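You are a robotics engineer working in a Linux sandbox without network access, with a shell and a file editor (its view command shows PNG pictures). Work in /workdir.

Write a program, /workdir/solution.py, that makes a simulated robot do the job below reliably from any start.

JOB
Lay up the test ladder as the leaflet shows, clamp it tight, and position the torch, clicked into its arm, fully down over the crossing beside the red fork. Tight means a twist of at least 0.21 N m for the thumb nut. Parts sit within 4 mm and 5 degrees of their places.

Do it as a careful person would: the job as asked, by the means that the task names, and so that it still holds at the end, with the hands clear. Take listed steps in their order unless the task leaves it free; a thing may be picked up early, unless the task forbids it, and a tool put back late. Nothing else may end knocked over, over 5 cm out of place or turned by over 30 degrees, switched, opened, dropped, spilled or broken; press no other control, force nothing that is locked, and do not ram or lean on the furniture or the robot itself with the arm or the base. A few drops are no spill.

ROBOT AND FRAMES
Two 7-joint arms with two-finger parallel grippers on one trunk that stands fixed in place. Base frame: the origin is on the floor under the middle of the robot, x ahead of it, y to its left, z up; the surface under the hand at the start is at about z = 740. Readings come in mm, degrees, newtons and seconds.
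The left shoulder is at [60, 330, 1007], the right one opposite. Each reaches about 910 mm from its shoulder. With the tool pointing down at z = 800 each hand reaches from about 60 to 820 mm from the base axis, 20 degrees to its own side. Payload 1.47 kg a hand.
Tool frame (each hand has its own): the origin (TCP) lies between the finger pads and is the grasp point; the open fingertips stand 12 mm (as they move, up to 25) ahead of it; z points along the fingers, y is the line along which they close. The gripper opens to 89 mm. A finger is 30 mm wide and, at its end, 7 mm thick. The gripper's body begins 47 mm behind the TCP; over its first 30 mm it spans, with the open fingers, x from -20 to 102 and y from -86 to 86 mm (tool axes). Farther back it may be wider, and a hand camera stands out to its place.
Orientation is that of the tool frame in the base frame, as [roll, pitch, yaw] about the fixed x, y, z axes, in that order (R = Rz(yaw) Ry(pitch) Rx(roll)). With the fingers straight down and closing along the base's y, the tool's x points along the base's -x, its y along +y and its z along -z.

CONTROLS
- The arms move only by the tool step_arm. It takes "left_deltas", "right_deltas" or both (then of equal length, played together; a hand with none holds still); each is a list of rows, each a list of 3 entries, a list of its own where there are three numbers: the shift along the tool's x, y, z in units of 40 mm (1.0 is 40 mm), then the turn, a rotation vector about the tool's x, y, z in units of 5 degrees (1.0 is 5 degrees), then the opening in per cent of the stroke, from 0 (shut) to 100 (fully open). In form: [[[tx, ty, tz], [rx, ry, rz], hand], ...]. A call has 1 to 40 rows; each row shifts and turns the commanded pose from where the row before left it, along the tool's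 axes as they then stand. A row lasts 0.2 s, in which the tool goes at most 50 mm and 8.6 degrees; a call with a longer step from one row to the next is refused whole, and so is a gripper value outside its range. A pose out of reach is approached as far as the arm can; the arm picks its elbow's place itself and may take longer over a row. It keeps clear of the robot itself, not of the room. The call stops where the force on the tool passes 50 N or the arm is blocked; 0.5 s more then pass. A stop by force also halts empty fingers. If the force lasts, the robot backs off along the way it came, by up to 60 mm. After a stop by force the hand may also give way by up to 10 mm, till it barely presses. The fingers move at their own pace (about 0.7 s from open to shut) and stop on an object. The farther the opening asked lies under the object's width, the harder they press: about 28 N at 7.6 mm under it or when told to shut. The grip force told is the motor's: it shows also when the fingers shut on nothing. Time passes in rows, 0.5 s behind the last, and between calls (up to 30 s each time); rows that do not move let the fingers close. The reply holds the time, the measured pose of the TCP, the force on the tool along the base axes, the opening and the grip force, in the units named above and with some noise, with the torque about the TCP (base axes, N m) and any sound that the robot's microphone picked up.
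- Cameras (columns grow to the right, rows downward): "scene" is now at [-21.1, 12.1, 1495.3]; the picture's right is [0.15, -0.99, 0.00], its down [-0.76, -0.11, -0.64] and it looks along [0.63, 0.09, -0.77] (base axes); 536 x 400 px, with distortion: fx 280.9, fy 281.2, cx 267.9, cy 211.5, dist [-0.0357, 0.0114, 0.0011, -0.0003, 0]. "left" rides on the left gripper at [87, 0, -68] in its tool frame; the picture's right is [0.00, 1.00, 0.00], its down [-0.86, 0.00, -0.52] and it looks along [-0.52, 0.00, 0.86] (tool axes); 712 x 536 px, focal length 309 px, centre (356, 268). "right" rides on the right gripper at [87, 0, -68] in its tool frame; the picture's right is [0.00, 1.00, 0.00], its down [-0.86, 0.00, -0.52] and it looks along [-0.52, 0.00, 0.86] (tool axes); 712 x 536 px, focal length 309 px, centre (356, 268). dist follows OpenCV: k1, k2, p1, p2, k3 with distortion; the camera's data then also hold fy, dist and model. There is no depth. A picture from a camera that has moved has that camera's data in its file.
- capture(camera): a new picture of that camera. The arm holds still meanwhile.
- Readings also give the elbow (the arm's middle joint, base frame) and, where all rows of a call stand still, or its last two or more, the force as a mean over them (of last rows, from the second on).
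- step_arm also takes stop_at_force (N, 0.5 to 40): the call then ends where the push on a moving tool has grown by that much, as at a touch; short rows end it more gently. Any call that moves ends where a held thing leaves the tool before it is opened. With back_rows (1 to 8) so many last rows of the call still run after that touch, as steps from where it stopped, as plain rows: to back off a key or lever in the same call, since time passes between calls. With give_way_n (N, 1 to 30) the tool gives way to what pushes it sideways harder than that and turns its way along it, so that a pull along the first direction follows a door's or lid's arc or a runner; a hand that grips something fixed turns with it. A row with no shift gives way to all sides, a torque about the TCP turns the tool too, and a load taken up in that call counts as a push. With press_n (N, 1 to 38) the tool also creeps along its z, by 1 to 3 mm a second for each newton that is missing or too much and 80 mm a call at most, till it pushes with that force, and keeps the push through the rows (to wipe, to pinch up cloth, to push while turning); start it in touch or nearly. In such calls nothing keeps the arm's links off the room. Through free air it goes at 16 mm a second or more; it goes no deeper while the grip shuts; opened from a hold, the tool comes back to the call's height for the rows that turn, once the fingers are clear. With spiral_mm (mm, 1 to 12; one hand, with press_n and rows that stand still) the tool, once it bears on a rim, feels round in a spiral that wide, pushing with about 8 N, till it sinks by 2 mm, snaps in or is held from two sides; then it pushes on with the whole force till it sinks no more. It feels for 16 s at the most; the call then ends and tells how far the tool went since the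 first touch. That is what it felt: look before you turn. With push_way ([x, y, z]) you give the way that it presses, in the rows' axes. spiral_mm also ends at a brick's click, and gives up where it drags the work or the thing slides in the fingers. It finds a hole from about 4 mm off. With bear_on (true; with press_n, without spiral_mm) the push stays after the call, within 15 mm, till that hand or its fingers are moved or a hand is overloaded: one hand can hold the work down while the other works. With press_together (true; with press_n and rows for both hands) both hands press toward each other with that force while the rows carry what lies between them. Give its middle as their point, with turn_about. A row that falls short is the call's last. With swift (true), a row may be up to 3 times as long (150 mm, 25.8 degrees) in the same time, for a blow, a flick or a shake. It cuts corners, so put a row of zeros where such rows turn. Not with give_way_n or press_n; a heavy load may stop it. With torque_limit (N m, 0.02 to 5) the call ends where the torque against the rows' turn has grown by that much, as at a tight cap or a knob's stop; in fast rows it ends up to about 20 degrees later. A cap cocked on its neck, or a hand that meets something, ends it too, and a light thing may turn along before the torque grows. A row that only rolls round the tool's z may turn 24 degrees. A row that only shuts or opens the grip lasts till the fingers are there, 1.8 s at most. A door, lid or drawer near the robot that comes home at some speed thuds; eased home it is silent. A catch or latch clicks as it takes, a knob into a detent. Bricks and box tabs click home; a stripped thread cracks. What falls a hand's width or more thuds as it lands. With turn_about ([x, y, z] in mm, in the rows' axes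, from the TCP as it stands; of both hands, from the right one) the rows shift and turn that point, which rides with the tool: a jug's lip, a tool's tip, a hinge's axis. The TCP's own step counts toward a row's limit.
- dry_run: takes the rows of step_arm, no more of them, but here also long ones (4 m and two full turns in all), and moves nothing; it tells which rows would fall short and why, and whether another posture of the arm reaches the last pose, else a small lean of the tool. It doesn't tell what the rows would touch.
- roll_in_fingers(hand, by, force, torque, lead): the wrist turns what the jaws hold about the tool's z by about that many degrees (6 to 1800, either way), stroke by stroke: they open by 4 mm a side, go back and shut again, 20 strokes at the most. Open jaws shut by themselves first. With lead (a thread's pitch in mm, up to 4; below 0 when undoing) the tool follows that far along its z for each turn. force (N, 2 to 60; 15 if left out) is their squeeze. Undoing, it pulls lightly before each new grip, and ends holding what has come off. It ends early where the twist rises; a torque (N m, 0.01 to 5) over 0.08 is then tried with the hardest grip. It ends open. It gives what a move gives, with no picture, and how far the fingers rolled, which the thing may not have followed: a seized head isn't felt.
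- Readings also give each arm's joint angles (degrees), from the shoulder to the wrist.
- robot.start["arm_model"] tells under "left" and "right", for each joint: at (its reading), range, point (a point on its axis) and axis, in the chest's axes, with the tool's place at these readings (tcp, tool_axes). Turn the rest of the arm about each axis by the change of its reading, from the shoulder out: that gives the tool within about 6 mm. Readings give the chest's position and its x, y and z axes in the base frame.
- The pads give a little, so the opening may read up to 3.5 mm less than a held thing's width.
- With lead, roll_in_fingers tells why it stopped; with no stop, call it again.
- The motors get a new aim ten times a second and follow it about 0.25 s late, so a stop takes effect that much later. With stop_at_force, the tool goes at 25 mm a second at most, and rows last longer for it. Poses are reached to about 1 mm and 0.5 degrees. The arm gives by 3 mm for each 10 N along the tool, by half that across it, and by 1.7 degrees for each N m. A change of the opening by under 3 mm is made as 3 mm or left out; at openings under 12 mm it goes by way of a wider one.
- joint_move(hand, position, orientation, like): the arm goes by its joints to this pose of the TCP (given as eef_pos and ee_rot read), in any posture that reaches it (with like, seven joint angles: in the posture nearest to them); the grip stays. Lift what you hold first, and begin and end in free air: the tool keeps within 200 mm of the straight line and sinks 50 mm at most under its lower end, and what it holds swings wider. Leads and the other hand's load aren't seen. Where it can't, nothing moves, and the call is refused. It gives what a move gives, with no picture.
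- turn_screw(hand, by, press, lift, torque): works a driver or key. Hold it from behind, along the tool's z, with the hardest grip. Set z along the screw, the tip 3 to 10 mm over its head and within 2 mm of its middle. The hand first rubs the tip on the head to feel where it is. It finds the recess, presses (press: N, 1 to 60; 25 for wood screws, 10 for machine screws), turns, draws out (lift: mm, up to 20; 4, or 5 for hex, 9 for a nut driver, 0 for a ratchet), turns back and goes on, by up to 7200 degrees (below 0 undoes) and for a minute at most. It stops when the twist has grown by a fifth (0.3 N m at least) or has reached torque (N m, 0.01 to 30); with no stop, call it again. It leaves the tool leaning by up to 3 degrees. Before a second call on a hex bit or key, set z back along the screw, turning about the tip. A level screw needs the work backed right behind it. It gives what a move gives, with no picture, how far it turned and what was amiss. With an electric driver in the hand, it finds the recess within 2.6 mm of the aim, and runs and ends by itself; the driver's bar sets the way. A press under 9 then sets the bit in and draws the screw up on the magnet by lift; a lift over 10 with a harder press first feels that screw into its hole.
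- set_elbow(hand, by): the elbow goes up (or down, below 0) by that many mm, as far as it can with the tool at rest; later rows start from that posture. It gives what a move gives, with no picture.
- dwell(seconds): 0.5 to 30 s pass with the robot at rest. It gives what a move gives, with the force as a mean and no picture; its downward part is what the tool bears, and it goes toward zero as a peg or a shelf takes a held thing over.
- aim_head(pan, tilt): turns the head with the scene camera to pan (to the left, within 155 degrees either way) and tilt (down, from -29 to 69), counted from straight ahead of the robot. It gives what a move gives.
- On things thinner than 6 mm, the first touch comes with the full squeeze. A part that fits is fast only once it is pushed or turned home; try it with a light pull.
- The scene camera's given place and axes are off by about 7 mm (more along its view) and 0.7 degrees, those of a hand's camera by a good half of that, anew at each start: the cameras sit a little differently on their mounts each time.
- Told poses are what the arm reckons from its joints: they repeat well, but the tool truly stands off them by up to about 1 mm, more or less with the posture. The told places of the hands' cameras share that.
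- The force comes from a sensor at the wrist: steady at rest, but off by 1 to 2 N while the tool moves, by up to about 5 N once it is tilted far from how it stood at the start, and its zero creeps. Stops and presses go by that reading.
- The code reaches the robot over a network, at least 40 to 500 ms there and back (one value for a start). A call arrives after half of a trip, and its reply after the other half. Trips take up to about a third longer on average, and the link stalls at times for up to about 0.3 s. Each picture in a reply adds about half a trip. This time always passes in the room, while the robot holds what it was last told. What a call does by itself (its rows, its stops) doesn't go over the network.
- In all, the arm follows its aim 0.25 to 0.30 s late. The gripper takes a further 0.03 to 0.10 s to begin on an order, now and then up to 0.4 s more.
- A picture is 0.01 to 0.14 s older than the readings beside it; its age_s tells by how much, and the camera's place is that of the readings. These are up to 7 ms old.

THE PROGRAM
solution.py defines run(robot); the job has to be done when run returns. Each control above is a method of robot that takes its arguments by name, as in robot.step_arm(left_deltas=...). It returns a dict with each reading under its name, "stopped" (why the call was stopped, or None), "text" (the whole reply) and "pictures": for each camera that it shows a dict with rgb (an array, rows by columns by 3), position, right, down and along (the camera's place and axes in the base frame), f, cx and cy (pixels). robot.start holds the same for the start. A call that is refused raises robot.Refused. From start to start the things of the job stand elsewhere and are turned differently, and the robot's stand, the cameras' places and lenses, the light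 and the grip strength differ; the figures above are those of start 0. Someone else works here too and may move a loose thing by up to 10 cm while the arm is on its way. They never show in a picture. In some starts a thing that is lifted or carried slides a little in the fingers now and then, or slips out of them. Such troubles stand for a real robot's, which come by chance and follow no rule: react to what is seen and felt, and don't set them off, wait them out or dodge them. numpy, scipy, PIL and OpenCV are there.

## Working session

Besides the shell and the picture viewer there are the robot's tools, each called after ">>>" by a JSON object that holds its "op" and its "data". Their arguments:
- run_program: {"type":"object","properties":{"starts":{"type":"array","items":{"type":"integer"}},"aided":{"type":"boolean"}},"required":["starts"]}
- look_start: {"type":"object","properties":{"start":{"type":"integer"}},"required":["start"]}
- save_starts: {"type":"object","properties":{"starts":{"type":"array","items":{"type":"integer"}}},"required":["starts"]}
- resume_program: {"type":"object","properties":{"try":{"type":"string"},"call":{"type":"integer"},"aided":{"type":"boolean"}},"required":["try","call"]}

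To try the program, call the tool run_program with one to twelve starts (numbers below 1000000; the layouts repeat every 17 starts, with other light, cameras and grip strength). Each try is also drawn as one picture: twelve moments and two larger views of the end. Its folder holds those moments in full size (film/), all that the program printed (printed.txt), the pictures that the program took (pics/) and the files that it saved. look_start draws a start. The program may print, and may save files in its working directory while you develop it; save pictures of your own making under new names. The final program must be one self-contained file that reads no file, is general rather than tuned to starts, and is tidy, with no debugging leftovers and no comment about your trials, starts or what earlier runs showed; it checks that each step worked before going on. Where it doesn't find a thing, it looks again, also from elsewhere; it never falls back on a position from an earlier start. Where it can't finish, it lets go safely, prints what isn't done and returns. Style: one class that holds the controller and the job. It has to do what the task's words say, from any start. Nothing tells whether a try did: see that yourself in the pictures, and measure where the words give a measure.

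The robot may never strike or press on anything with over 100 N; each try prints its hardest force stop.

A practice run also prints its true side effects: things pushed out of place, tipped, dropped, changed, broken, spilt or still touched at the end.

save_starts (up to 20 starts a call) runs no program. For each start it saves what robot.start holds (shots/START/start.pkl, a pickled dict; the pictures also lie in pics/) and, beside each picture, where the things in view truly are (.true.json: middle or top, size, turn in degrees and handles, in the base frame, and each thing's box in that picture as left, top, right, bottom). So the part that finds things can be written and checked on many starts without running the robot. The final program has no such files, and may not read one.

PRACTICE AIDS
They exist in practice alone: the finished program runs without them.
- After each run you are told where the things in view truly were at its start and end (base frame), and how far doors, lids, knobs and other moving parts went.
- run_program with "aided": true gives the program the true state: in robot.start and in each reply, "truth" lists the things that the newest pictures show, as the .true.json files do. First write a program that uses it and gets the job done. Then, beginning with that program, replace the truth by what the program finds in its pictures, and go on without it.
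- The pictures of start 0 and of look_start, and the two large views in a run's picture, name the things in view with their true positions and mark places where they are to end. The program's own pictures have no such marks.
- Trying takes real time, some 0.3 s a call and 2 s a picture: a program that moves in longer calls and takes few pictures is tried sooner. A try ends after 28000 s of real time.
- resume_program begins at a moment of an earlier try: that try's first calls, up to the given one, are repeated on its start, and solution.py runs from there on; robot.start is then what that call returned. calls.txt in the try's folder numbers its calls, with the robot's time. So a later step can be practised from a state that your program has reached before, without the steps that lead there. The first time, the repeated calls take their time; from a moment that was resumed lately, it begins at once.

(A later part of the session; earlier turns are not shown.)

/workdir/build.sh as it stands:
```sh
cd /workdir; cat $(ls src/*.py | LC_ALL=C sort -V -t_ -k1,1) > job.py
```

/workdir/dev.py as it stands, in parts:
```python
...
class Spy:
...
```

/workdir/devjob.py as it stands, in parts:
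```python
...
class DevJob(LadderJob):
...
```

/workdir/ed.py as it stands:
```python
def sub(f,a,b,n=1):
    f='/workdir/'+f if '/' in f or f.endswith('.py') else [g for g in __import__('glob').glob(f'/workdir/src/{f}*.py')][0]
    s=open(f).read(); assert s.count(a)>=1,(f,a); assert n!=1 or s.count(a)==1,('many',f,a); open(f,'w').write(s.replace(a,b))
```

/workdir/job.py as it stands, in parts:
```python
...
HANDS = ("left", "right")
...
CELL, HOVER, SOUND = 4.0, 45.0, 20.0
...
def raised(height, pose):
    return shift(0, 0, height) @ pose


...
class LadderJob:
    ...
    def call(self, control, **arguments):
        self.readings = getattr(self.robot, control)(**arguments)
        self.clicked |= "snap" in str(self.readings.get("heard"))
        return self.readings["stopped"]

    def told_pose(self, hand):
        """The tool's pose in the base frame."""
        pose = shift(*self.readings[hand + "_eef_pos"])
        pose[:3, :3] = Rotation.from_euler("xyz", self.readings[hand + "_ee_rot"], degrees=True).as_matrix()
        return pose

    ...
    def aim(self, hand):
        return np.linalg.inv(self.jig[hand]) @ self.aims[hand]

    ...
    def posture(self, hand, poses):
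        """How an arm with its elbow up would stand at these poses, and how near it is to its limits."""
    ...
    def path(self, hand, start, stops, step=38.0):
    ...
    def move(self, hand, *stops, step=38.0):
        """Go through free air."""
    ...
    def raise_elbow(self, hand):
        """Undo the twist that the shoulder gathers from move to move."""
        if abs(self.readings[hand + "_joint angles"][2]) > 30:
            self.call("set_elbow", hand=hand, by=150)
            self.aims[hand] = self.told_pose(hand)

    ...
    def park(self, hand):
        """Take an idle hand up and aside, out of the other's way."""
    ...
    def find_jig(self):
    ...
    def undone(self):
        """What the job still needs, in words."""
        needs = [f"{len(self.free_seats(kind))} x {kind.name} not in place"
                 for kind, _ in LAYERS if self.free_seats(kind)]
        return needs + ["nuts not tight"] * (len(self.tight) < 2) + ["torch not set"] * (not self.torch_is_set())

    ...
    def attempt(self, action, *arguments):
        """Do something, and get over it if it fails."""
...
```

```bash
cd /workdir; sed -n 135,290p src/a1_head.py; cat src/e_survey.py
```

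```text
            grid = solid.corners.reshape(2, -1, 3)[:, ::3]
        for axis in range(3 if grid.ndim == 4 else 1):
            first, last = np.take(grid, 0, axis), np.take(grid, 1, axis)
            count = int(np.ceil(np.linalg.norm(last - first, axis=-1).max() / spacing)) + 1
            grid = np.linspace(first, last, count, axis=axis)
        outer = np.ones(grid.shape[:-1], bool)
        if grid.ndim == 4:
            outer[1:-1, 1:-1, 1:-1] = False
        points.append(grid[outer])
    return np.concatenate(points)


def bundle(solids):
    """Solids as arrays: each is the space between five pairs of planes."""
    spans = [solid.corners @ solid.normals.T for solid in solids]
    return Record(normals=np.array([solid.normals for solid in solids]),
                  near=np.array([span.min(0) for span in spans]), far=np.array([span.max(0) for span in spans]),
                  low=np.array([solid.corners.min(0) for solid in solids]),
                  high=np.array([solid.corners.max(0) for solid in solids]))


def clearance(points, world, enough=15.0):
    """The least distance from these points to the bundled solids, as far as it is under `enough`."""
    close = np.flatnonzero(np.all((world.low < points.max(0) + enough) & (world.high > points.min(0) - enough), 1))
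    if not len(close):
        return enough
    points = points[points[:, 2] < world.high[close, 2].max() + enough]
    pairs = np.ones((len(points), len(close)), bool)
    for axis in range(3):
        pairs &= points[:, axis, None] > world.low[close, axis] - enough
        pairs &= points[:, axis, None] < world.high[close, axis] + enough
    point, solid = np.nonzero(pairs)
    solid = close[solid]
    along = np.einsum("ij,ikj->ik", points[point], world.normals[solid])
    return np.maximum(along - world.far[solid], world.near[solid] - along).max(1).min(initial=enough)


def hit_depths(origin, rays, solid):
    """How far along each ray the solid begins; infinite for a miss."""
    spans, rates = solid.normals @ (solid.corners - origin).T, solid.normals @ rays.T
    rates[np.abs(rates) < 1e-9] = 1e-9
    first, second = spans.min(1, keepdims=True) / rates, spans.max(1, keepdims=True) / rates
    enter, leave = np.minimum(first, second).max(0), np.maximum(first, second).min(0)
    return np.where((enter < leave) & (enter > 0), enter, np.inf)


# ---------------------------------------------------------------- what things look like

def fingertip(gap):
    """How far the fingertips stand ahead of the TCP."""
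    return np.sqrt(55.0 ** 2 - (gap / 2 - 9) ** 2) - 29.6


def finger_solids(gap):
    tip, inner = fingertip(gap), gap / 2
    return [solid for side in (0, 180) for solid in placed(turn(Z, side), [
        block((-15, 15), (inner, inner + 7), (tip - 7.5, tip)),
        block((-15, 15), (inner, inner + 13.7), (tip - 41, tip - 7.5))])]


def linkage_solids(gap):
    tip, inner = fingertip(gap), gap / 2
    knee_y, knee_z = 56 + 0.39 * gap, tip - 61 - 0.25 * gap
    return [solid for side in (0, 180) for solid in placed(turn(Z, side), [
        taper(((-15, 15), (inner + 2, inner + 17), tip - 40), ((-15, 15), (inner + 2, knee_y), knee_z)),
        taper(((-10, 10), (40, knee_y), knee_z), ((-10, 10), (40, 58), -92))])]


HAND_BODY = [taper(((-25, 25), (-58, 58), -44), ((-42, 42), (-54, 54), -150)),
             block((-43, 43), (-58, 58), (-190, -150)), block((-60, -30), (-22, 22), (-122, -78)),
             block((72, 118), (-21, 21), (-103, -58)), block((35, 80), (-9, 9), (-132, -82))]
PLATE_SOLID = block((-139.3, 91), (-210, 210), (BENCH, PLATE), GREY)
RAIL_SOLID = block((120.5, 161), (-179.5, 205.3), (BENCH, 757.7), BLUE)
HOLES = [on_arc(angle, radius, PLATE) for angle in (13.75, -13.75) for radius in (485, 425)]
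STUDS = [on_arc(angle, 455, 0) for angle in (21, -21)]


def ground_height(xs, ys):
    heights = np.full(np.shape(xs), BENCH)
    for solid in (PLATE_SOLID, RAIL_SOLID):
        low, high = solid.corners.min(0), solid.corners.max(0)
        heights = np.where((xs > low[0]) & (xs < high[0]) & (ys > low[1]) & (ys < high[1]), high[2], heights)
    return heights


def fixture_solids():
    """Everything on the bench that stays where it is."""
    solids = [block(BENCH_X, BENCH_Y, (BENCH - 40, BENCH), GREEN), PLATE_SOLID, RAIL_SOLID,
              block((15, 105), (-310, -210), (BENCH, PLATE), GREY),
              block((-139, -119), (-94, 96), (BENCH, PLATE + 0.1), DARK)]
    for angle, (radius, flip) in product(FORK_ANGLES, ((522, 0), (388, 180))):
        tint = RED if (angle, radius) == (RED_FORK, 522) else DARK
        solids += placed(on_arc(angle, radius, PLATE) @ turn(Z, flip), [
            block((0, 12), (5, 10.5), (0, 26), tint), block((0, 12), (-10.5, -5), (0, 26), tint),
            block((12, 17.5), (-10.5, 10.5), (0, 26), tint)])
    for side in (1, -1):
        for radius in (513.2, 396.8):
            solids += placed(on_arc(13.75 * side, radius, PLATE), [block((-5.2, 5.2), (-7, 7), (0, 14), DARK)])
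        for radius in (500, 410):
            solids += placed(on_arc(20.2 * side, radius, PLATE), [block((-8, 8), (0, 10 * side), (0, 14), DARK)])
        for x in (77, -125):
            solids += placed(shift(x, 196 * side, PLATE), [rod(9, (0, 7), STEEL)])
    for stud in STUDS:
        solids += placed(stud, [rod(10, (PLATE, 782), DARK), rod(4, (782, 805), STEEL)])
    for y in (-15, -71):
        solids += placed(shift(140, y, 0), [rod(3, (758, 768), STEEL)])
    solids += placed(shift(*HOLDER, 0), [rod(17, (756, 840), DARK)])
    solids += [block((x - 8, x + 8), (224, 425), (BENCH, SLATS), DARK) for x in (-132.5, -2.5, 127.5)]
    solids += [block((-184, 86), (y - 8, y + 8), (BENCH, SLATS), DARK) for y in (-367.5, -447.5)]
    return solids + placed(shift(*MAST, 0), [rod(35, (PLATE, 766), DARK), rod(26, (766, 787), RED)])


def ring_pose(angle, slide, sunk=0.0):
    """The top of the torch ring, with the mast swung clockwise, the boom drawn out and the carriage lowered."""
    return shift(*MAST, 0) @ turn(Z, -angle) @ shift(-103 - slide, -38, RING_UP - sunk)


def stand_setting(point):
    """The angle and slide that bring the ring over a point."""
    x, y = point[:2] - MAST
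    reach = np.sqrt(x * x + y * y - 38 ** 2)
    return np.array([np.degrees(np.arctan2(y, -x) + np.arctan2(38, reach)), reach - 103])


def stand_solids(angle, slide, sunk=0.0):
    """The mast with its carriage, boom and ring."""
    solids = [block((-14, 14), (-14, 14), (787, 946), STEEL), block((-18, 18), (-18, 18), (820, 828), DARK),
              block((-17, 17), (-17, 17), (946, 951), DARK)]
    solids += placed(shift(0, -38, -sunk), [block((-20, 20), (-15, 57), (868, 914), RED), rod(11, (914, 950), DARK)])
    solids += placed(shift(-slide, -38, -sunk), [block((-86, 126), (-10, 10), (881, 901), STEEL),
                                                 block((126, 132), (-13, 13), (878, 904), DARK)])
    solids += placed(shift(-103 - slide, -38, -sunk), [rod(RING_WIDTH / 2, (879, 903), DARK)])
    return placed(shift(*MAST, 0) @ turn(Z, -angle), solids)


def leaflet_solids(pose, half_width):
    """The leaflet on its stand, from the middle of its lower edge."""
    return placed(pose @ turn(Y, 30), [block((-4, 60), (-half_width, half_width), (-2, 305))])


def first_of(findings):
    return next(filter(None, findings), None)


def other_hand(hand):
    return HANDS[hand == "left"]


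LOOKING_TURNS = [(turn(Z, toward) @ turn(Y, lean) @ turn(Z, yaw - toward) @ turn(Y, 180))[:3, :3]
                 for lean, toward in [(0, 0), *product((18, 36), range(0, 360, 45))] for yaw in range(0, 360, 20)]
SEARCH_PLACES = ((330, -330, 0), (560, -100, 35), (100, -560, -35))
SURVEY_PLACES = ((-150, 0, 750), (-30, 400, 750), (170, 330, 750), (170, 80, 750), (170, -170, 750), (160, -370, 750),
                 (-90, -380, 750), (*HOLDER, 905))
HOME_SETTING, SPARE_SETTINGS = np.array([1.0, 4.0]), np.array([(2.0, 90.0), (45.0, 50.0), (85.0, 50.0)])
LADDER_PLACES = ((-35, 95, 775), (-35, -95, 775))
FURTHER_PLACES = [(x, y, 750) for y in (90, -70, 250, -240, 410, -400, 570, -560) for x in (-120, 30, 200)]

    def survey(self, places, earlier=()):
        """Look at each place from two sides other than those of the earlier views; returns all the views."""
        views = list(earlier)
        for place in sorted(np.array(places, float), key=lambda place: self.hands.index(self.nearest_hands(place)[0])):
            cameras, count = [view.pose[:3, 3] for view in best_views(earlier, place, 2)], len(views)
            for hand in np.repeat(self.nearest_hands(place), 2).tolist():
                view = len(views) < count + 2 and self.look_at(hand, place, 230, insist=0.6, apart_from=cameras)
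                if view:
                    views.append(view)
                    cameras.append(view.pose[:3, 3])
        return views

    def look_across(self, hand, part, tool):
        """A near picture of a part along the line on which the tool closes, to go with the one from the tool."""
        centre, across = part.pose[:3, 3], unit(tool[:3, 1] * (1, 1, 0))
        across *= np.copysign(0.7, dot(across, centre - self.shoulder(hand)))
        return self.look_at(hand, centre, 150 + part.kind.half / 2, direction=across - Z, insist=0.8,
                            apart_from=[apply(tool, CAMERA - HOVER * Z)],
                            showing=apply(part.pose, spine(part.kind, (-part.kind.half, part.kind.half))))
```

```bash
cd /workdir; python3 - <<'E'
from ed import sub
sub('c_','''        wanted = float(self.posture(hand, end).roll)
        if abs(wanted - roll + spin) > 200:
            spin -= 360 * np.sign(wanted - roll + spin)
''','''        wanted = float(self.posture(hand, end).roll)
        excess = 360 * np.sign(wanted - roll + spin) * (abs(wanted - roll + spin) > 200)
        if abs(spin) < 5 and np.linalg.norm((end - start)[:3, 3]) < HOVER + 15:
            wanted -= excess
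        else:
            spin -= excess
''')
sub('c_','''        self.raise_elbow(hand)
        self.parked.add(hand)''','''        self.raise_elbow(hand)
        if self.twisted(hand):
            self.untwist(hand)
        self.parked.add(hand)

    def twisted(self, hand):
        """Whether the shoulder has gone over into its other posture, which leaves it little range."""
        return abs(self.readings[hand + "_joint angles"][2]) > 90

    def untwist(self, hand):
        """From the parking place, go higher still and turn the shoulder back into its usual posture."""
        self.move(hand, raised(60, self.aim(hand)))
        position, orientation, angles = (self.readings[hand + name] for name in ("_eef_pos", "_ee_rot", "_joint angles"))
        with suppress(self.robot.Refused):
            self.call("joint_move", hand=hand, position=position, orientation=orientation, like=[0, 0, 0, *angles[3:]])
        self.aims[hand] = self.told_pose(hand)''')
sub('a1','from itertools import','from contextlib import suppress\nfrom itertools import')
sub('g_','''        """What these tool poses cost for being like ones that have failed."""
        failed = sum((np.einsum("...ij,ij", tools[..., :3, :3], tool[:3, :3]) > 2.9)
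                     & (np.linalg.norm(tools[..., :3, 3] - tool[:3, 3], axis=-1) < 15)
                     for failed_hand, tool in self.failures if failed_hand == hand)
        return np.where(failed > 2, np.inf, 30.0 * failed)''','''        """What these tool poses cost for being near ones that have failed, and above all for being turned alike."""
        near = alike = 0
        for tool in (tool for failed_hand, tool in self.failures if failed_hand == hand):
            close = np.linalg.norm(tools[..., :3, 3] - tool[:3, 3], axis=-1) < 15
            near, alike = near + close, alike + (close & (np.einsum("...ij,ij", tools[..., :3, :3], tool[:3, :3]) > 2.9))
        return np.where(alike > 2, np.inf, 26.0 * alike + 4.0 * near)''')
sub('i_','''            if self.undone() and self.patience > 0:
                self.attempt(self.step)
''','''            if self.undone() and self.patience > 0:
                self.attempt(self.step)
                for hand in HANDS:
                    if self.twisted(hand) and not self.load:
                        self.attempt(self.park, hand)
''')
E
sh build.sh; python3 lint.py; awk 'length>120' job.py
cat > solution.py <<'E'
import sys; sys.path.insert(0,'/workdir')
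import devjob
from devjob import *
def run(robot):
    spy=Spy(robot); spy.peek=False; spy.hand='left'
    J=DevJob(spy); J.find_jig()
    for h in HANDS: J.park(h)
    for h in HANDS:
        s=1 if h=='right' else -1
        a=J.readings[h+'_joint angles']; print(h,'park',a,J.readings[h+'_eef_pos'])
        J.call('joint_move',hand=h,position=J.readings[h+'_eef_pos'],orientation=J.readings[h+'_ee_rot'],like=[115*s,17,-148*s,*a[3:]])
        print(h,'flipped',J.readings[h+'_joint angles'],J.readings['time'],J.readings['text'][:200])
        J.parked.discard(h); J.aims[h]=J.told_pose(h)
        J.park(h)
        print(h,'after',J.readings[h+'_joint angles'],J.readings['time'],J.readings[h+'_eef_pos'],J.readings[h+'_finger_gap'],J.readings['stopped'])
        J.move(h,raised(-30,J.aim(h))); print(J.readings[h+'_eef_pos'],J.readings[h+'_joint angles'])
E
```

```text
unused method __init__
unused fn run
2190 lines
[]
        position, orientation, angles = (self.readings[hand + name] for name in ("_eef_pos", "_ee_rot", "_joint angles"))
            near, alike = near + close, alike + (close & (np.einsum("...ij,ij", tools[..., :3, :3], tool[:3, :3]) > 2.9))
```

>>> {"op": "run_program", "data": {"starts": [148]}}

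```text
start 148: the program ran to its end; ended at 37 s after 15 calls; force stops 0; side effects: none; picture: runs/042_start148/film.png
truly, at the start (base frame, mm): locating pin middle [654.0, 48.0, 763.0], turned 145.0 degrees; locating pin middle [715.0, 193.0, 763.0], turned -136.0 degrees; locating pin middle [714.0, 38.0, 763.0], turned 81.0 degrees; locating pin middle [653.0, 181.0, 763.0], turned 94.0 degrees; long curved bar middle [623.0, 473.0, 754.0], turned 175.0 degrees; short curved bar middle [540.0, 358.0, 759.0], turned 0.0 degrees; ladder rung middle [381.0, -369.0, 756.0], turned 5.0 degrees; ladder rung middle [425.0, -378.0, 756.0], turned -4.0 degrees; ladder rung middle [458.0, -378.0, 756.0], turned 0.0 degrees; ladder rung middle [497.0, -379.0, 756.0], turned -1.0 degrees; ladder rung middle [537.0, -394.0, 756.0], turned -4.0 degrees; ladder rung middle [567.0, -394.0, 756.0], turned 1.0 degrees; ladder rung middle [657.0, -387.0, 744.0], turned 161.0 degrees; clamp strap middle [540.0, 296.0, 757.0], turned 0.0 degrees; thumb nut middle [559.0, 44.0, 768.0], turned 94.0 degrees; thumb nut middle [378.0, -7.0, 748.0], turned -33.0 degrees
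truly, at the end (base frame, mm): locating pin middle [654.0, 48.0, 763.0], turned 145.0 degrees; locating pin middle [715.0, 193.0, 763.0], turned -136.0 degrees; locating pin middle [714.0, 38.0, 763.0], turned 81.0 degrees; locating pin middle [653.0, 181.0, 763.0], turned 94.0 degrees; long curved bar middle [623.0, 473.0, 754.0], turned 175.0 degrees; short curved bar middle [540.0, 358.0, 759.0], turned 0.0 degrees; ladder rung middle [381.0, -369.0, 756.0], turned 5.0 degrees; ladder rung middle [425.0, -378.0, 756.0], turned -4.0 degrees; ladder rung middle [458.0, -378.0, 756.0], turned 0.0 degrees; ladder rung middle [497.0, -379.0, 756.0], turned -1.0 degrees; ladder rung middle [537.0, -394.0, 756.0], turned -4.0 degrees; ladder rung middle [567.0, -394.0, 756.0], turned 1.0 degrees; ladder rung middle [657.0, -387.0, 744.0], turned 161.0 degrees; clamp strap middle [540.0, 296.0, 757.0], turned 0.0 degrees; thumb nut middle [559.0, 44.0, 768.0], turned 94.0 degrees; thumb nut middle [378.0, -7.0, 748.0], turned -33.0 degrees
left park [-6.9, -14.9, -23.1, 115.7, -5.8, 78.0, -75.2] [402.8, 555.2, 1060.9]
left flipped [-134.2, 35.7, 120.2, 113.6, -30.1, 86.7, -53.7] 17.5 time: 17.5
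left_eef_pos: [403.2, 555.9, 1061.3]
left_ee_rot: [-180.0, -0.2, -47.0]
left_ft_force: [-0.2, -0.1, -0.1]
left_ft_torque: [0.0, -0.03, 0.0]
left_finger_gap: 88.9
left_finger_force: 0.0
left
left after [-13.0, -13.2, -17.2, 104.9, -3.8, 87.7, -76.8] 25.1 [402.7, 553.7, 1120.4] 88.9 None
[402.9, 553.9, 1090.2] [-13.2, -13.9, -17.3, 110.5, -4.1, 82.8, -76.6]
right park [18.8, -18.4, -40.2, 115.5, -11.9, 79.0, -69.4] [421.5, -523.4, 1060.1]
right flipped [113.8, 16.2, -147.0, 115.4, 8.8, 78.7, -87.7] 29.3 time: 29.3
left_eef_pos: [402.7, 553.1, 1090.0]
left_ee_rot: [179.9, 0.0, -47.1]
left_ft_force: [0.2, -0.1, 0.1]
left_ft_torque: [0.01, 0.04, 0.0]
left_finger_gap: 88.9
left_finger_force: 0.0
left_joi
right after [-11.8, -13.1, -13.9, 105.1, -3.2, 87.4, -77.0] 36.1 [421.2, -523.1, 1120.2] 88.9 None
[421.2, -523.1, 1089.6] [-11.7, -14.0, -14.2, 111.0, -3.3, 82.3, -76.9]
```

```bash
cd /workdir; python3 - <<'E'
from ed import sub
sub('c_','''        position, orientation, angles = (self.readings[hand + name] for name in ("_eef_pos", "_ee_rot", "_joint angles"))
        with suppress(self.robot.Refused):
            self.call("joint_move", hand=hand, position=position, orientation=orientation, like=[0, 0, 0, *angles[3:]])
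''','''        with suppress(self.robot.Refused):
            self.call("joint_move", hand=hand, like=[0, 0, 0, *self.readings[hand + "_joint angles"][3:]],
                      position=self.readings[hand + "_eef_pos"], orientation=self.readings[hand + "_ee_rot"])
''')
sub('g_','''            near, alike = near + close, alike + (close & (np.einsum("...ij,ij", tools[..., :3, :3], tool[:3, :3]) > 2.9))
''','''            parallel = np.einsum("...ij,ij", tools[..., :3, :3], tool[:3, :3]) > 2.9
            near, alike = near + close, alike + (close & parallel)
''')
E
sh build.sh; python3 lint.py; awk 'length>120' job.py; cat src/a2_kinds.py src/a3_grips.py
```

```text
unused method __init__
unused fn run
2191 lines
[]


# ---------------------------------------------------------------- the loose parts

LYING = turn(X, 90)
ON_BACK = shift(-9, 0, 0) @ LYING @ turn(Z, -90)


def make_kind(name, colour, solids, half, shown=None, bend=1e5, sunk=-np.inf, grain=2.5, **traits):
    """A kind of part. Its z axis runs along it, `half` each way, and `shown` are the solids that have its colour.

    What is below `sunk` may stand in a hole.
    """
    points, tint = skin(solids, 4), {"silver": STEEL, "dark": DARK, "blue": BLUE}.get(colour, OTHER)
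    for solid in solids:
        solid.tint = tint
    return Record(name=name, colour=colour, solids=solids, half=half, shown=shown or solids, bend=bend, grain=grain,
                  points=points, body=points[points[:, 2] > sunk], **traits)


def along(kind, distance):
    return along_arc(kind.bend, np.degrees(distance / kind.bend))


def spine(kind, distances):
    angles = np.asarray(distances) / kind.bend
    return kind.bend * np.column_stack([np.cos(angles) - 1, 0 * angles, np.sin(angles)])


def make_bar(name, colour, radius):
    return make_kind(name, colour, bent(radius, 20, 10, lambda zs: rod(7, zs)), radius * np.radians(20), bend=radius,
                     grain=5, headings=range(0, 360, 3), likely=[LYING, ON_BACK])


def tipped(angle, height, count):
    """Poses over the origin, with the axis this far from upright toward all sides."""
    return [shift(0, 0, height) @ turn(Z, 360 * k / count) @ turn(Y, angle) for k in range(count)]


PIN_SOLIDS = [rod((4, 5), (-23, -20)), rod(5, (-20, -7)), rod(7, (-7, 15)), rod((7, 4), (15, 23))]
PIN = make_kind("pin", "brass", PIN_SOLIDS, 23, sunk=-6, grain=2,
                likely=tipped(0, 23, 1) + tipped(0, 7, 1) + tipped(90, 7, 8) + tipped(49, 18, 6) + tipped(180, 23, 1))
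NUT = make_kind("nut", "brass", [rod(8.5, (-8.5, -3.5)), rod(14.5, (-3.5, 8.5))], 8.5,
                likely=(tipped(0, 8.5, 1) + tipped(180, 8.5, 1)
                        + tipped(50, 13, 5) + tipped(90, 14, 6) + tipped(130, 13, 5)))
RUNG = make_kind("rung", "silver", [rod(4, (-77.5, 77.5))], 77.5, grain=2, headings=range(0, 180, 3), likely=[LYING])
LONG_BAR, SHORT_BAR = make_bar("long bar", "rust", 500), make_bar("short bar", "dark", 410)
STRAP = make_kind("strap", "blue", bent(455, 21, 10, lambda zs: block((-11.5, 11.5), (-5, 5), zs)) + [
    solid for angle in (21, -21) for solid in placed(along_arc(455, angle) @ turn(X, 90), [rod(11.5, (-5, 5))])],
    178, bend=455, grain=4, headings=range(0, 360, 3), likely=[LYING, ON_BACK])
TORCH_GRIP = [rod(14.5, (6, 63)), rod((14.5, 11), (63, 68)), rod(7, (68, 75.5))]
TORCH_NOZZLE = [rod(1, (-75.5, -65)), rod((8.5, 10), (-65, -58)), rod(10, (-58, 2)), rod(16.5, (2, 6))]
TORCH = make_kind("torch", "red", TORCH_NOZZLE + TORCH_GRIP, 75.5, TORCH_GRIP, sunk=5, headings=range(0, 360, 10),
                  likely=[LYING, turn(Z, 180) @ LYING])
RING = make_kind("ring", "black", [rod(RING_WIDTH / 2, (-24, 0))], 12)
STOCK = ((TORCH, 1), (STRAP, 1), (LONG_BAR, 1), (SHORT_BAR, 1), (RUNG, 7), (NUT, 2), (PIN, 4))
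BENT = (LONG_BAR, SHORT_BAR, STRAP)
SLENDER = (*BENT, RUNG)
IN_HOLDER = shift(*HOLDER, 836.5)


def style(side, leans, depths, places, rolls=(0,), edges=(0,), cost=0.0):
    """Grips that come from one side of a part: 0 is its top end, 90 across it.

    They lean away from that side, overreach the point held by a depth, hold that point at a place along the part,
    are rolled about the part, and have it toward an edge of the fingers. The first value in each list is the best.
    """
    for lean, depth, place, roll, edge, flip in product(leans, depths, places, rolls, edges, (0, 180)):
        sine, cosine = abs(np.sin(np.radians(lean))), np.cos(np.radians(lean))
        inset = min(15.0, depth / (2 * sine + 1e-6)) + edge
        behind = (depth - inset * sine) / cosine
        if abs(15 - inset) < 13.4 and behind > 1.2:
            yield Record(turn=turn(Z, roll) @ turn(Y, 180 + side + lean), flip=turn(Z, flip), place=place,
                         across=np.copysign(1, lean) * (15 - inset), behind=behind,
                         cost=cost + 0.15 * abs(lean) + 2 * max(0, depths[0] - depth) + 0.2 * abs(place - places[0])
                         + 0.8 * abs((roll + 45) % 90 - 45) + 0.8 * abs(edge))


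def equip(kind, width, gaps, lift, drops, leeway, symmetries, rests, *styles):
    """Give a kind of part what is needed to handle it.

    It is `width` wide between the fingers, which come at it open by one of `gaps`. It is free of any seat after
    a rise of `lift`, and may be let go one of `drops` over its own. It has entered that if it bears within
    `leeway` over it, for it may have slid in the fingers. `rests` are the ways it can be set down.
    """
    grips, body = list(chain(*styles)), bundle(HAND_BODY)
    tools = np.array([along(kind, grip.place) @ grip.turn @ shift(grip.across, 0, grip.behind - fingertip(width))
                      @ grip.flip for grip in grips])
    fitting = [clearance(apply(np.linalg.inv(tool), kind.points), body) > 5 for tool in tools]
    vars(kind).update(width=width, gaps=gaps, lift=lift, drops=drops, leeway=leeway, symmetries=np.array(symmetries),
                      rests=rests, grips=tools[fitting], grip_costs=np.array([grip.cost for grip in grips])[fitting])


def both_ways(*values):
    return [0, *values, *(-value for value in values)]


def flat_rests(height, count):
    return [shift(0, 0, height) @ turn(Z, 30 * k) @ LYING for k in range(count)]


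SPINS = [turn(Z, angle) for angle in (*range(0, 360, 15), 5, -5, 10, -10)]
FLIPS = [np.eye(4), turn(X, 180)]
equip(PIN, 14, (26, 20), 20, (0, 4, 7), 7, SPINS, tipped(0, 23, 1) + tipped(90, 7, 8),
      style(0, (0, 12, 24, 36, 48), (10, 5.5), (7,), edges=both_ways(8)),
      style(90, (0, -14, -28, -36, -45, -54, -62, 20, 36, 54), (6.8, 4.5), (5, 9, 1)))
equip(NUT, 28.8, (42, 35), 16, (0,), 2.5, SPINS, tipped(0, 8.5, 1) + tipped(90, 15.5, 8) + tipped(180, 8.5, 1),
      style(0, (0, 8, 16, 26), (6, 3.5), (2.5,), edges=both_ways(9)),
      style(0, (36, 45, 54, 62), (10.5, 6), (2.5,), edges=both_ways(3.5)),
      style(180, (0, 20, 36, 48, 56, 62), (8,), (0,), edges=(0, 2, 3.5)),
      style(90, both_ways(12, 25), (8, 4), (2.5,), edges=both_ways(9)))
equip(RUNG, 8, (22, 15), 16, (0, 3, 6), 6, [flip @ spin for flip in FLIPS for spin in SPINS], flat_rests(4, 6),
      style(90, (0, 15, 28, 40), (7, 3.8, 2.3), both_ways(20, 40, 58)))
BAR_ROLLS = [90 + roll for roll in both_ways(8, 13, 20, 28)]
for bar in (LONG_BAR, SHORT_BAR):
    equip(bar, 14.5, (28, 20), 34, (0, 3, 6), 8, FLIPS, flat_rests(7, 12),
          style(90, (0,), (6, 9, 4.5, 3.5), (0,), BAR_ROLLS),
          style(90, (12, -12), (6, 9), (0,), BAR_ROLLS, cost=8),
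          style(90, (24, -24), (9,), (0,), BAR_ROLLS, cost=15),
          style(90, (0,), (6, 9), (12, -12), BAR_ROLLS, cost=25))
equip(STRAP, 23, (36, 30), 27, (0, 3, 6), 10, FLIPS, flat_rests(5, 12),
      style(90, both_ways(12, 24), (4.5, 2.5), (0,), (90,)),
      style(90, both_ways(12), (4.5,), (24, -24), (90,), cost=15))
equip(TORCH, 28.5, (44, 37), 86, (0,), 35, SPINS, tipped(92, 14.5, 12),
      style(0, (0, 10, 20, 30), (16,), (46,)),
      style(90, (0, -20, -36, -45, -54, 20), (12,), (28, 42)))

CROSSING = on_arc(RED_FORK, 500, 0)[:3, 3]
LAYERS = ((PIN, [hole @ shift(0, 0, 7) for hole in HOLES]),
          (LONG_BAR, [on_arc(0, 500, 767) @ LYING]), (SHORT_BAR, [on_arc(0, 410, 767) @ LYING]),
          (RUNG, [on_arc(angle, 455, 778) @ turn(Z, 90) @ LYING for angle in FORK_ANGLES]),
          (STRAP, [on_arc(0, 455, 787) @ LYING]), (NUT, [stud @ shift(0, 0, 800.5) for stud in STUDS]))


def raised(height, pose):
    return shift(0, 0, height) @ pose


def squared(kind, pose):
    """The same place of a round part, spun so that its x axis is as upright as it can be."""
    if kind.bend < 1e5:
        return pose
    return pose @ turn(Z, np.degrees(np.arctan2(pose[2, 1], pose[2, 0])))


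def misplacement(kind, pose, goal):
    """How far the ends and the middle of a part lie from where they would be at the goal."""
    points = spine(kind, np.array([-1, 0, 1]) * max(kind.half, 23))
    return min(np.linalg.norm(apply(pose, points) - apply(goal @ flip, points), axis=1).max()
               for flip in FLIPS[:1 if kind.colour in ("brass", "red") else 2])


def seat_near(kind, pose, within):
    """The seat in which a part at this pose lies, and its exact place there: a nut may be higher up on its stud."""
    for other, seats in LAYERS:
        for seat in seats if other is kind else ():
            place = raised(np.clip(pose[2, 3] - seat[2, 3], 0, THREAD_LENGTH * (kind is NUT)), seat)
            if misplacement(kind, pose, place) < within:
                return seat, place
    return None, None


def riding_poses(kind, seat):
    """Poses of a bar that has missed its seat lengthwise, so that it rides on an end stop."""
    pivots = {miss: along(kind, -0.2 * kind.half * np.sign(miss)) for miss in (10, -10, 22, -22)}
    return [seat @ along(kind, miss) @ pivot @ turn(Z, -21) @ np.linalg.inv(pivot) for miss, pivot in pivots.items()]


def tidy_poses(kind, pose):
    """Poses near this one in which such a part rests squarely, each with the ways in which it may still be adjusted."""
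    x, y = pose[:2, 3]
    place = seat_near(kind, pose, 7)[1]
    if place is not None:
        riding = riding_poses(kind, place) if kind in (LONG_BAR, SHORT_BAR) else []
        return [(tidy, (1.5, 1.5, 1.5, 0.1, 0.1, 0.1)) for tidy in (place, *riding)]
    sideways, level = (9, 9, 0.1, 0.1, 0.1, 0.1), (9, 0.1, 9, 0.1, 9, 0.1)
    if kind.colour == "brass":
        return [(shift(x, y, ground_height(x, y)) @ rest, sideways) for rest in kind.likely[:2]]
    if kind is TORCH:
        upright = IN_HOLDER if pose[2, 3] < 850 else shift(*pose[:3, 3])
        return [(upright, (3, 3, 3, 0.1, 0.1, 0.1))] if misplacement(kind, pose, upright) < 20 else []
    flat = turn(Z, np.degrees(np.arctan2(pose[0, 2], -pose[1, 2]))) @ LYING
    poses = [shift(x, y, height + kind.rests[0][2, 3]) @ flat @ roll
             for height in (BENCH, SLATS) for roll in (np.eye(4), turn(Z, 180))]
    return [(tidy, level) for tidy in poses[::2 if kind is RUNG else 1] if misplacement(kind, pose, tidy) < 9]


def towing_poses(part):
    """Tool poses that hold a bent part anywhere along it."""
    kind = part.kind
    square = kind.grips[(kind.grip_costs < SOUND) & (abs(kind.grips[:, 2, 0]) > 0.999)]
    return np.concatenate([part.pose @ flip @ along(kind, place) @ square
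                           for flip, place in product(FLIPS, np.linspace(18 - kind.half, kind.half - 18, 13))])


def pressing_poses(part):
    """Tool poses that put the tip of the shut fingers on top of a part."""
    points, top = apply(part.pose, part.kind.points), part.pose[:3, 3].copy()
    top[2] = points[np.linalg.norm((points - top)[:, :2], axis=1) < 10, 2].max()
    return np.array([shift(*top) @ turn(Z, yaw) @ turn(Y, 180 + lean) @ shift(edge, 0, -fingertip(0))
                     for yaw in range(0, 360, 15)
                     for lean, edge in ((0, 0), (0, 11), (0, -11), (20, 15), (-20, -15), (40, 15), (-40, -15))])


def in_ring(torch):
    return torch.pose[2, 2] > 0.98 and torch.pose[2, 3] > TORCH_UP - CARRIAGE_TRAVEL - 8


def over_ladder(points):
    """Whether any of these points lies where the ladder is built."""
    xs, ys = points[:, 0] - ARC_CENTRE, points[:, 1]
    radii, angles = np.hypot(xs, ys), np.arctan2(ys, xs)
    return bool(np.any((radii > 374) & (radii < 536) & (np.abs(angles) < np.radians(24.5))))
```

```bash
cd /workdir; cat src/b1_view.py src/b2_colour.py
```

```text
# ---------------------------------------------------------------- pictures

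def make_view(picture):
    told = np.eye(4)
    told[:3] = np.column_stack([picture[key] for key in ("right", "down", "along", "position")])
    rgb = np.asarray(picture["rgb"])
    lens = np.array([[picture["f"], 0, picture["cx"]], [0, picture.get("fy", picture["f"]), picture["cy"]], [0, 0, 1]])
    if picture.get("dist") is not None:
        rgb = cv2.undistort(rgb, lens, np.asarray(picture["dist"], float))
    return Record(rgb=rgb, told=told, pose=told, focal=np.diag(lens)[:2], centre=lens[:2, 2] - 0.5, maps={})


def project(view, points):
    """Pixels and depths of points."""
    local = (points - view.pose[:3, 3]) @ view.pose[:3, :3]
    return local[..., :2] / np.maximum(local[..., 2:], 1.0) * view.focal + view.centre, local[..., 2]


def rays_through(view, pixels):
    """Rays of depth one."""
    flat = (pixels - view.centre) / view.focal
    return np.concatenate([flat, np.ones_like(flat[..., :1])], -1) @ view.pose[:3, :3].T


def sample(image, pixels, outside=0, blend=True):
    """The image's values at a two-dimensional array of pixels."""
    return cv2.remap(image, np.clip(pixels, -9e3, 9e3).astype(np.float32), None,
                     cv2.INTER_LINEAR if blend else cv2.INTER_NEAREST, borderValue=[outside] * 4)


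def render(view, solids):
    """Depth and tint of the solids in this view, at half its size."""
    height, width = view.rgb.shape[0] // 2, view.rgb.shape[1] // 2
    rays = rays_through(view, np.dstack(np.meshgrid(np.arange(width), np.arange(height))) * 2 + 0.5)
    depth, tint = np.full((height, width), 5e3, np.float32), np.full((height, width), OTHER, np.uint8)
    for solid in solids:
        pixels, depths = project(view, solid.corners)
        left, top = np.clip(pixels.min(0) / 2 - 1, 0, (width, height)).astype(int)
        right, bottom = np.clip(pixels.max(0) / 2 + 2, 0, (width, height)).astype(int)
        if depths.min() < 1 < depths.max():
            left, top, right, bottom = 0, 0, width, height
        window = np.s_[top:bottom, left:right]
        if depths.max() > 1 and depth[window].size:
            hits = hit_depths(view.pose[:3, 3], rays[window].reshape(-1, 3), solid).reshape(depth[window].shape)
            tint[window][hits < depth[window]] = solid.tint
            depth[window] = np.minimum(depth[window], hits)
    return depth, tint


def hide_behind(view, solids):
    """Note in a view what these solids hide."""
    depth, tint = render(view, solids)
    view.tint = np.where(depth < view.depth + 5, tint, view.tint)
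    view.depth = np.minimum(view.depth, cv2.erode(depth, np.ones((3, 3))))


def shades(rgb):
    """Brightness, redness and blueness on a logarithmic scale; the last two are measured against green."""
    red, green, blue = cv2.split(np.log(rgb.astype(np.float32) + 6))
    return green, red - green, blue - green


def outline(view, solids, spacing):
    """Points on the silhouette of convex solids, and the silhouette's outward normals there."""
    points, normals, hulls = [np.zeros((0, 3))], [np.zeros((0, 2))], []
    for solid in solids:
        pixels, depths = project(view, solid.corners)
        if depths.min() < 15:
            continue
        first = cv2.convexHull(pixels.astype(np.float32), returnPoints=False).ravel()
        second = np.roll(first, -1)
        sides = pixels[second] - pixels[first]
        lengths = np.maximum(np.linalg.norm(sides, axis=1), 1e-6)
        outward = sides[:, ::-1] * (1, -1) / lengths[:, None]
        ends = np.cumsum(lengths)
        marks = np.arange(spacing / 2, ends[-1], spacing)
        side = np.searchsorted(ends, marks)
        back = ((ends[side] - marks) / lengths[side])[:, None]
        points.append(solid.corners[second[side]] * (1 - back) + solid.corners[first[side]] * back)
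        normals.append(outward[side])
        hulls.append((outward, dot(outward, pixels[first])))
    points, normals = np.concatenate(points), np.concatenate(normals)
    beyond = project(view, points)[0] + normals
    free = np.ones(len(points), bool)
    for outward, offsets in hulls:
        free &= (beyond @ outward.T - offsets).max(1) > 0.3
    return points[free], normals[free]


def find_edges(view, solids, colour, reach, spacing, slack=2.0):
    """Where the picture shows the unhidden silhouette of the solids, within `reach` pixels of its place."""
    like, mute = likeness(view, colour)
    points, normals = outline(view, solids, spacing)
    pixels, depths = project(view, points)
    if len(points):
        probes = pixels[:, None] + normals[:, None] * np.array([-1.0, 3.0])[:, None]
        open_to_view = sample(view.depth, probes / 2 - 0.25, blend=False).min(1) > depths - 4
        open_to_view &= sample(mute, probes / 2 - 0.25, 1, blend=False)[:, 1] == 0
        points, normals, pixels = points[open_to_view], normals[open_to_view], pixels[open_to_view]
    if not len(points):
        nothing = np.zeros(0)
        return Record(points=points, normals=normals, pixels=pixels, offsets=nothing, strength=nothing,
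                      borne=nothing, due=nothing)
    steps = np.arange(-reach - 4, reach + 5)
    profiles = sample(like, pixels[:, None] + normals[:, None] * steps[:, None]).astype(np.float32) / 255
    kernel = np.array([[0.5, 1, 1, 0, -1, -1, -0.5]], np.float32) / 2.5
    drops = cv2.filter2D(profiles, -1, kernel)[:, 3:-3]
    best = 1 + np.argmax(drops[:, 1:-1] * (1 - 0.35 * (steps[4:-4] / reach) ** 2), 1)
    before, peak, after = (drops[np.arange(len(best)), best + k] for k in (-1, 0, 1))
    offsets = best - reach - 1 + np.clip((after - before) / np.maximum(4 * peak - 2 * before - 2 * after, 1e-3), -1, 1)
    strength = ramp(peak, 0.15, 0.6)
    in_shadow = (colour in ("dark", "black")) * ramp(profiles[:, reach + 1:reach + 8].min(1), 0.3, 0.7)
    return Record(points=points, normals=normals, pixels=pixels + normals * offsets[:, None], offsets=offsets,
                  strength=strength, borne=strength * np.exp(-(offsets / slack) ** 2), due=1 - 0.75 * in_shadow)


def match_jig(view):
    """The jig's rough pose in the base frame by the colours of plate, rail and bench, and how well they match."""
    cell = 6.0
    xs, ys = np.arange(-100, 1200, cell), np.arange(-1100, 1100, cell)
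    pixels = project(view, np.dstack([*np.meshgrid(xs, ys, indexing="ij"), np.full((len(xs), len(ys)), PLATE)]))[0]
    light, red, blue = shades(cv2.blur(view.rgb, (3, 3)))
    layers = np.dstack([0.3 * light, -(red + blue), 0.6 * (blue - red)])
    seen = sample(np.ones_like(light), pixels)[..., None]
    plan = sample(layers - np.median(layers, (0, 1)), pixels) * seen
    grid = np.dstack(np.meshgrid(*[np.arange(-45, 46) * cell] * 2, indexing="ij"))
    best = (-1.0, None)
    for yaw in range(-45, 46, 3):
        x, y = np.moveaxis(grid @ turn(Z, yaw)[:2, :2], 2, 0)
        pattern = np.zeros((*x.shape, 3), np.float32)
        pattern[:] = 0.0, 0.45, 0.05
        pattern[(x > -139) & (x < 91) & (abs(y) < 210)] = 0.12, 0.05, 0.0
        pattern[(x > 118) & (x < 160) & (y > -178) & (y < 202)] = -0.05, 0.15, 0.55
        known = (x > -185) & (x < 200) & (abs(y) < 235)
        pattern = (pattern - pattern[known].mean(0)) * known[..., None]
        scores = cv2.matchTemplate(plan, pattern, cv2.TM_CCORR) / np.sum(pattern ** 2)
        row, column = np.unravel_index(scores.argmax(), scores.shape)
        if scores.max() > best[0]:
            best = float(scores.max()), shift(xs[row + 45], ys[column + 45], 0) @ turn(Z, yaw)
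    return best


def match_leaflet(views):
    """Where behind the jig the leaflet's lower and side edges stand out most from the bench, and how much."""
    rim = [(y, 0, 0, 1) for y in range(-195, 196, 30)]
    rim += [(210 * side, up, -side, 0) for side in (1, -1) for up in range(15, 120, 17)]
    inner, outer = (apply(turn(Y, 30), np.array([(0, y + step * dy, up + step * dz) for y, up, dy, dz in rim]))
                    for step in (7.0, -7.0))
    outer[outer[:, 2] < 0] = outer[outer[:, 2] < 0] * Y - 8 * X
    places, best = np.array([(x, y, BENCH) for x, y in product(range(170, 330, 5), range(-90, 250, 7))]), (0.0, None)
    for yaw in range(-16, 17, 2):
        scores = np.zeros(len(places))
        for view in views:
            (paper, seen), (bench, also_seen) = (colour_at(view, "plate", places[:, None] + apply(turn(Z, yaw), points))
                                                 for points in (inner, outer))
            scores += np.sum((paper - bench) * seen * also_seen, 1)
        if scores.max() > best[0]:
            best = scores.max(), shift(*places[scores.argmax()]) @ turn(Z, yaw)
    return best


def colour_balance(view):
    """By how much this picture's shades differ from those of bench and plate in neutral light; None if unseen."""
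    layers = np.dstack(shades(view.rgb[::2, ::2]))
    offsets = np.concatenate([layers[view.tint == tint] - usual for tint, usual in USUAL_SHADES.items()])
    return np.median(offsets, 0) if len(offsets) > 4000 else None


def colour_maps(view):
    """For each colour: how like it each pixel is, and the fixtures that cannot be told from it."""
    light, red, blue = (layer - float(offset) for layer, offset in zip(shades(view.rgb), view.balance))
    on_plate = cv2.resize(view.bare[1], light.shape[::-1], interpolation=cv2.INTER_NEAREST) == GREY
    warmth, square = red + 0.35 * blue, np.ones((3, 3))
    grey = ramp(red, -0.25, -0.15) * ramp(red, 0.14, 0.04) * ramp(blue, -0.65, -0.45) * ramp(blue, 0.15, 0.05)
    relief = cv2.morphologyEx(cv2.GaussianBlur(light, (0, 0), 0.6), cv2.MORPH_GRADIENT, square)
    relief = cv2.erode(cv2.dilate(relief, square), square, iterations=2)
    ribbed = ramp(relief, 0.05, 0.13) * ramp(cv2.dilate(light, square, iterations=2), 4.8, 5.0)
    brass = ramp(0.2 * ramp(light, 5.2, 5.5) - blue, 0.3, 0.6) * ramp(warmth, 0.05, -0.06)
    dull = cv2.morphologyEx(grey * ramp(light, 4.9, 4.45), cv2.MORPH_CLOSE, np.ones((7, 7)))
    shade = cv2.morphologyEx(light, cv2.MORPH_CLOSE, np.ones((29, 29))) - light
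    return {"plate": (ramp(red + blue, -0.42, -0.14), (GREY, BLUE, RED, DARK, STEEL, OTHER)),
            "rail": (ramp(blue, -0.1, 0.3), (GREY, BLUE, RED, DARK, STEEL, OTHER)),
            "hole": (ramp(shade, 0.12, 0.55), (GREEN, BLUE, RED, DARK, STEEL, OTHER)),
            "brass": (brass, (OTHER,)),
            "rust": (ramp(red, -0.1, 0.18) * ramp(warmth, -0.12, 0) * ramp(red, 0.6, 0.45), (OTHER,)),
            "dark": (np.where(on_plate, dull, grey), (DARK, STEEL, OTHER)),
            "silver": (grey * np.where(on_plate, ribbed, 1), (DARK, STEEL, OTHER)),
            "blue": (ramp(blue, -0.03, 0.25), (BLUE, OTHER)),
            "red": (np.maximum(ramp(warmth, 0.15, 0.5), brass), (RED,)),
            "black": (ramp(light, 4.75, 4.35) * ramp(abs(blue + 0.1), 0.45, 0.3) * ramp(red, 0.3, 0.15), (DARK, OTHER))}


def likeness(view, colour):
    """How like this colour each pixel is, and a half-size map of where known things make that meaningless."""
    if not view.maps:
        view.maps = {name: ((255 * like).astype(np.uint8), np.isin(np.arange(256), tints).astype(np.uint8))
                     for name, (like, tints) in colour_maps(view).items()}
    like, mute = view.maps[colour]
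    return like, cv2.LUT(view.tint, mute)


def colour_at(view, colour, points):
    """How like the colour the view shows a two-dimensional array of points, and which of them it tells about."""
    like, mute = likeness(view, colour)
    pixels, depths = project(view, points)
    seen = (sample(view.depth, pixels / 2 - 0.25, blend=False) > depths - 8) & (depths > 30)
    return sample(like, pixels) / 255, seen & (sample(mute, pixels / 2 - 0.25, 1, blend=False) == 0)


def support(edge_sets):
    """The share of the expected outline that the pictures bear out; little is due where dark borders on shadow."""
    return sum(edges.borne.sum() for edges in edge_sets) / (5 + sum(edges.due.sum() for edges in edge_sets))


def slide(views, kind, pose, span=70):
    """Shift a long part along itself to where it covers most of its colour.

    Also tells how well it is covered there, and how much it has gained by that.
    """
    half = int(kind.half)
    line = apply(pose, spine(kind, np.arange(-half - span, half + span + 1)))[None]
    likes, seen = np.array([colour_at(view, kind.colour, line) for view in views])[:, :, 0].transpose(1, 0, 2)
    gains, counts = (np.convolve(values.sum(0), np.ones(2 * half + 1), "valid")
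                     for values in ((likes - 0.5) * seen, seen))
    best = int(np.argmax(gains - 0.08 * np.abs(np.arange(-span, span + 1))))
    return pose @ along(kind, best - span), 0.5 + gains[best] / (counts[best] + 5), gains[best] - gains[span]


def fit(views, kind, pose, reaches, spread=(15, 15, 15, 30, 30, 30)):
    """Move a part till its outline lies on the edges in the views, searching each of `reaches` (mm) in turn.

    `spread` tells how far it may shift along, and turn about, its own axes. Returns its pose and support.
    """
    moved, found = np.zeros(6), []
    for reach in reaches:
        solids, rows, offsets, weights, found = placed(pose, kind.shown), [], [], [], []
        for view in views:
            scale = view.focal[0] / max(project(view, pose[:3, 3])[1], 60.0)
            edges = find_edges(view, solids, kind.colour, int(np.clip(reach * scale, 3, 24)), kind.grain * scale,
                               max(2.0, 1.3 * scale))
            local = (edges.points - view.pose[:3, 3]) @ view.pose[:3, :3]
            rates = np.column_stack([edges.normals, -dot(edges.normals, local[:, :2] / local[:, 2:])])
            rates = (rates * view.focal[0] / local[:, 2:]) @ view.pose[:3, :3].T @ pose[:3, :3]
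            rows.append(np.hstack([rates, np.radians(np.cross(apply(np.linalg.inv(pose), edges.points), rates))]))
            offsets.append(edges.offsets)
            weights.append(np.column_stack([edges.strength, np.full(len(rates), max(0.8, reach * scale / 3))]))
            found.append(edges)
        rows, offsets, (strength, slack) = np.concatenate(rows), np.concatenate(offsets), np.concatenate(weights).T
        step, stiffness = np.zeros(6), 4 / np.square(spread)
        for _ in range(3):
            trust = strength / (1 + ((rows @ step - offsets) / slack) ** 2) / slack ** 2
            step = np.linalg.solve(rows.T * trust @ rows + np.diag(stiffness),
                                   rows.T * trust @ offsets - stiffness * moved)
        pose, moved = pose @ shift(*step[:3]) @ turn(step[3:]), moved + step
    return pose, support(found)


def wrong_side_up(views, pose):
    """How much the faces that a nut shows speak against this pose: its top is plain, its underside has a collar."""
    angles, radii = np.meshgrid(np.radians(np.arange(0, 360, 20)), np.arange(6.0, 12.1))
    votes = []
    for view in views:
        facing = dot(unit(view.pose[:3, 3] - pose[:3, 3]), pose[:3, 2])
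        heights = np.full_like(radii, 8.5 if facing > 0 else -5)
        face = apply(pose, np.dstack([radii * np.cos(angles), radii * np.sin(angles), heights]))
        like, seen = colour_at(view, "brass", face)
        if abs(facing) > 0.6 and np.mean(seen & (like > 0.5)) > 0.6:
            light = shades(sample(view.rgb, project(view, face)[0]))[0]
            steps = np.abs(light[2:] - light[:-2]).max(0)[(seen & (like > 0.5)).mean(0) > 0.7]
            rough = ramp(np.median(steps), 0.06, 0.14) if len(steps) else 0.5
            votes.append(rough if facing > 0 else 1 - rough)
    return np.mean(votes) if votes else 0.3


def best_views(views, point, count=3):
    """Those views that see the point from near by and from different sides."""
    seeing, chosen = [], []
    for view in views:
        pixel, depth = project(view, point)
        if depth > 40 and sample(view.depth, pixel[None, None] / 2 + NEIGHBOURS, blend=False).mean() > depth - 25:
            seeing.append((depth, view))
    while seeing and len(chosen) < count:
        rays = [point - view.pose[:3, 3] for view in chosen]
        costs = [depth + 4 * max([0] + [35 - angle_between(ray, point - view.pose[:3, 3]) for ray in rays])
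                 for depth, view in seeing]
        chosen.append(seeing.pop(int(np.argmin(costs)))[1])
    return chosen


def ground_plan(lift):
    """Points of a level grid over the bench, this high over bench, plate and rail."""
    xs, ys = np.meshgrid(np.arange(BENCH_X[0] - 15, 340, CELL), np.arange(-660, 660, CELL), indexing="ij")
    return np.dstack([xs, ys, ground_height(xs, ys) + lift])


def colour_plan(views, colour, ground):
    """How like the colour the views show each point of the ground plan; steep, near views count most."""
    total, weight = np.zeros((2, *ground.shape[:2]), np.float32)
    for view in views:
        like, seen = colour_at(view, colour, ground)
        distances = np.linalg.norm(ground - view.pose[:3, 3], axis=-1)
        share = seen * ((view.pose[2, 3] - ground[..., 2]) / distances) ** 6 * (250 / distances) ** 2
        total += share * like
        weight += share
    return total / (weight + 0.02)


def footprint_peaks(plan, kind, count):
    """Cells and headings at which the part, lying flat, covers most of its colour and has little of it beside it."""
    flat = apply(LYING, np.concatenate([skin([solid], 2) for solid in kind.shown]))[:, :2]
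    half = int(np.abs(flat).max() / CELL) + 5
    best, headings = np.zeros_like(plan), np.zeros_like(plan)
    for heading in kind.headings:
        cells = np.round(flat @ turn(Z, heading)[:2, :2].T / CELL).astype(int) + half
        inside = np.zeros((2 * half + 1,) * 2, np.float32)
        inside[cells[:, 0], cells[:, 1]] = 1
        beside = cv2.dilate(inside, np.ones((5, 5))) - cv2.dilate(inside, np.ones((3, 3)))
        pattern = inside / inside.sum() - 0.7 * beside / beside.sum()
        scores = cv2.filter2D(plan, -1, pattern, borderType=cv2.BORDER_CONSTANT)
        headings[scores > best], best = heading, np.maximum(best, scores)
    peaks = np.argwhere((best == cv2.dilate(best, np.ones((5, 5)))) & (best > 0.12))
    return [(tuple(cell), headings[tuple(cell)]) for cell in sorted(peaks, key=lambda cell: -best[tuple(cell)])[:count]]


def blob_peaks(plan, count):
    smooth = cv2.GaussianBlur(plan, (0, 0), 1.5) - 0.8 * cv2.GaussianBlur(plan, (0, 0), 6)
    peaks = np.argwhere((smooth == cv2.dilate(smooth, np.ones((7, 7)))) & (smooth > 0.07))
    return [tuple(cell) for cell in sorted(peaks, key=lambda cell: -smooth[tuple(cell)])[:count]]


def overlap(first, second):
    """The share of the first part that lies where the second is."""
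    tree = cKDTree(apply(second.pose, second.kind.points))
    gaps = tree.query(apply(first.pose, first.kind.points[::3]), distance_upper_bound=5)[0]
    return np.mean(gaps < 5)
```

```bash
cd /workdir; python3 - <<'E'
from ed import sub
sub('c_','''        """Poses from start to end that keep the last joint, now at `roll`, within its range; and its last angle."""
''','''        """Poses from start to end, and the angle at which they leave the last joint, which is now at `roll`.

        To keep that joint within its range they may turn the long way round, unless they are a short, straight move.
        """
''')
E
sh build.sh; python3 lint.py; awk 'length>120' job.py; python3 -m pyflakes job.py 2>&1 | head; cp job.py solution.py; cp job.py job_v3.py; python3 -c "import solution; print('ok')"; grep -n "open(\|pickle\|truth\|/workdir" solution.py
```

```text
unused method __init__
unused fn run
2194 lines
[]
python3.13: No module named pyflakes
ok
```

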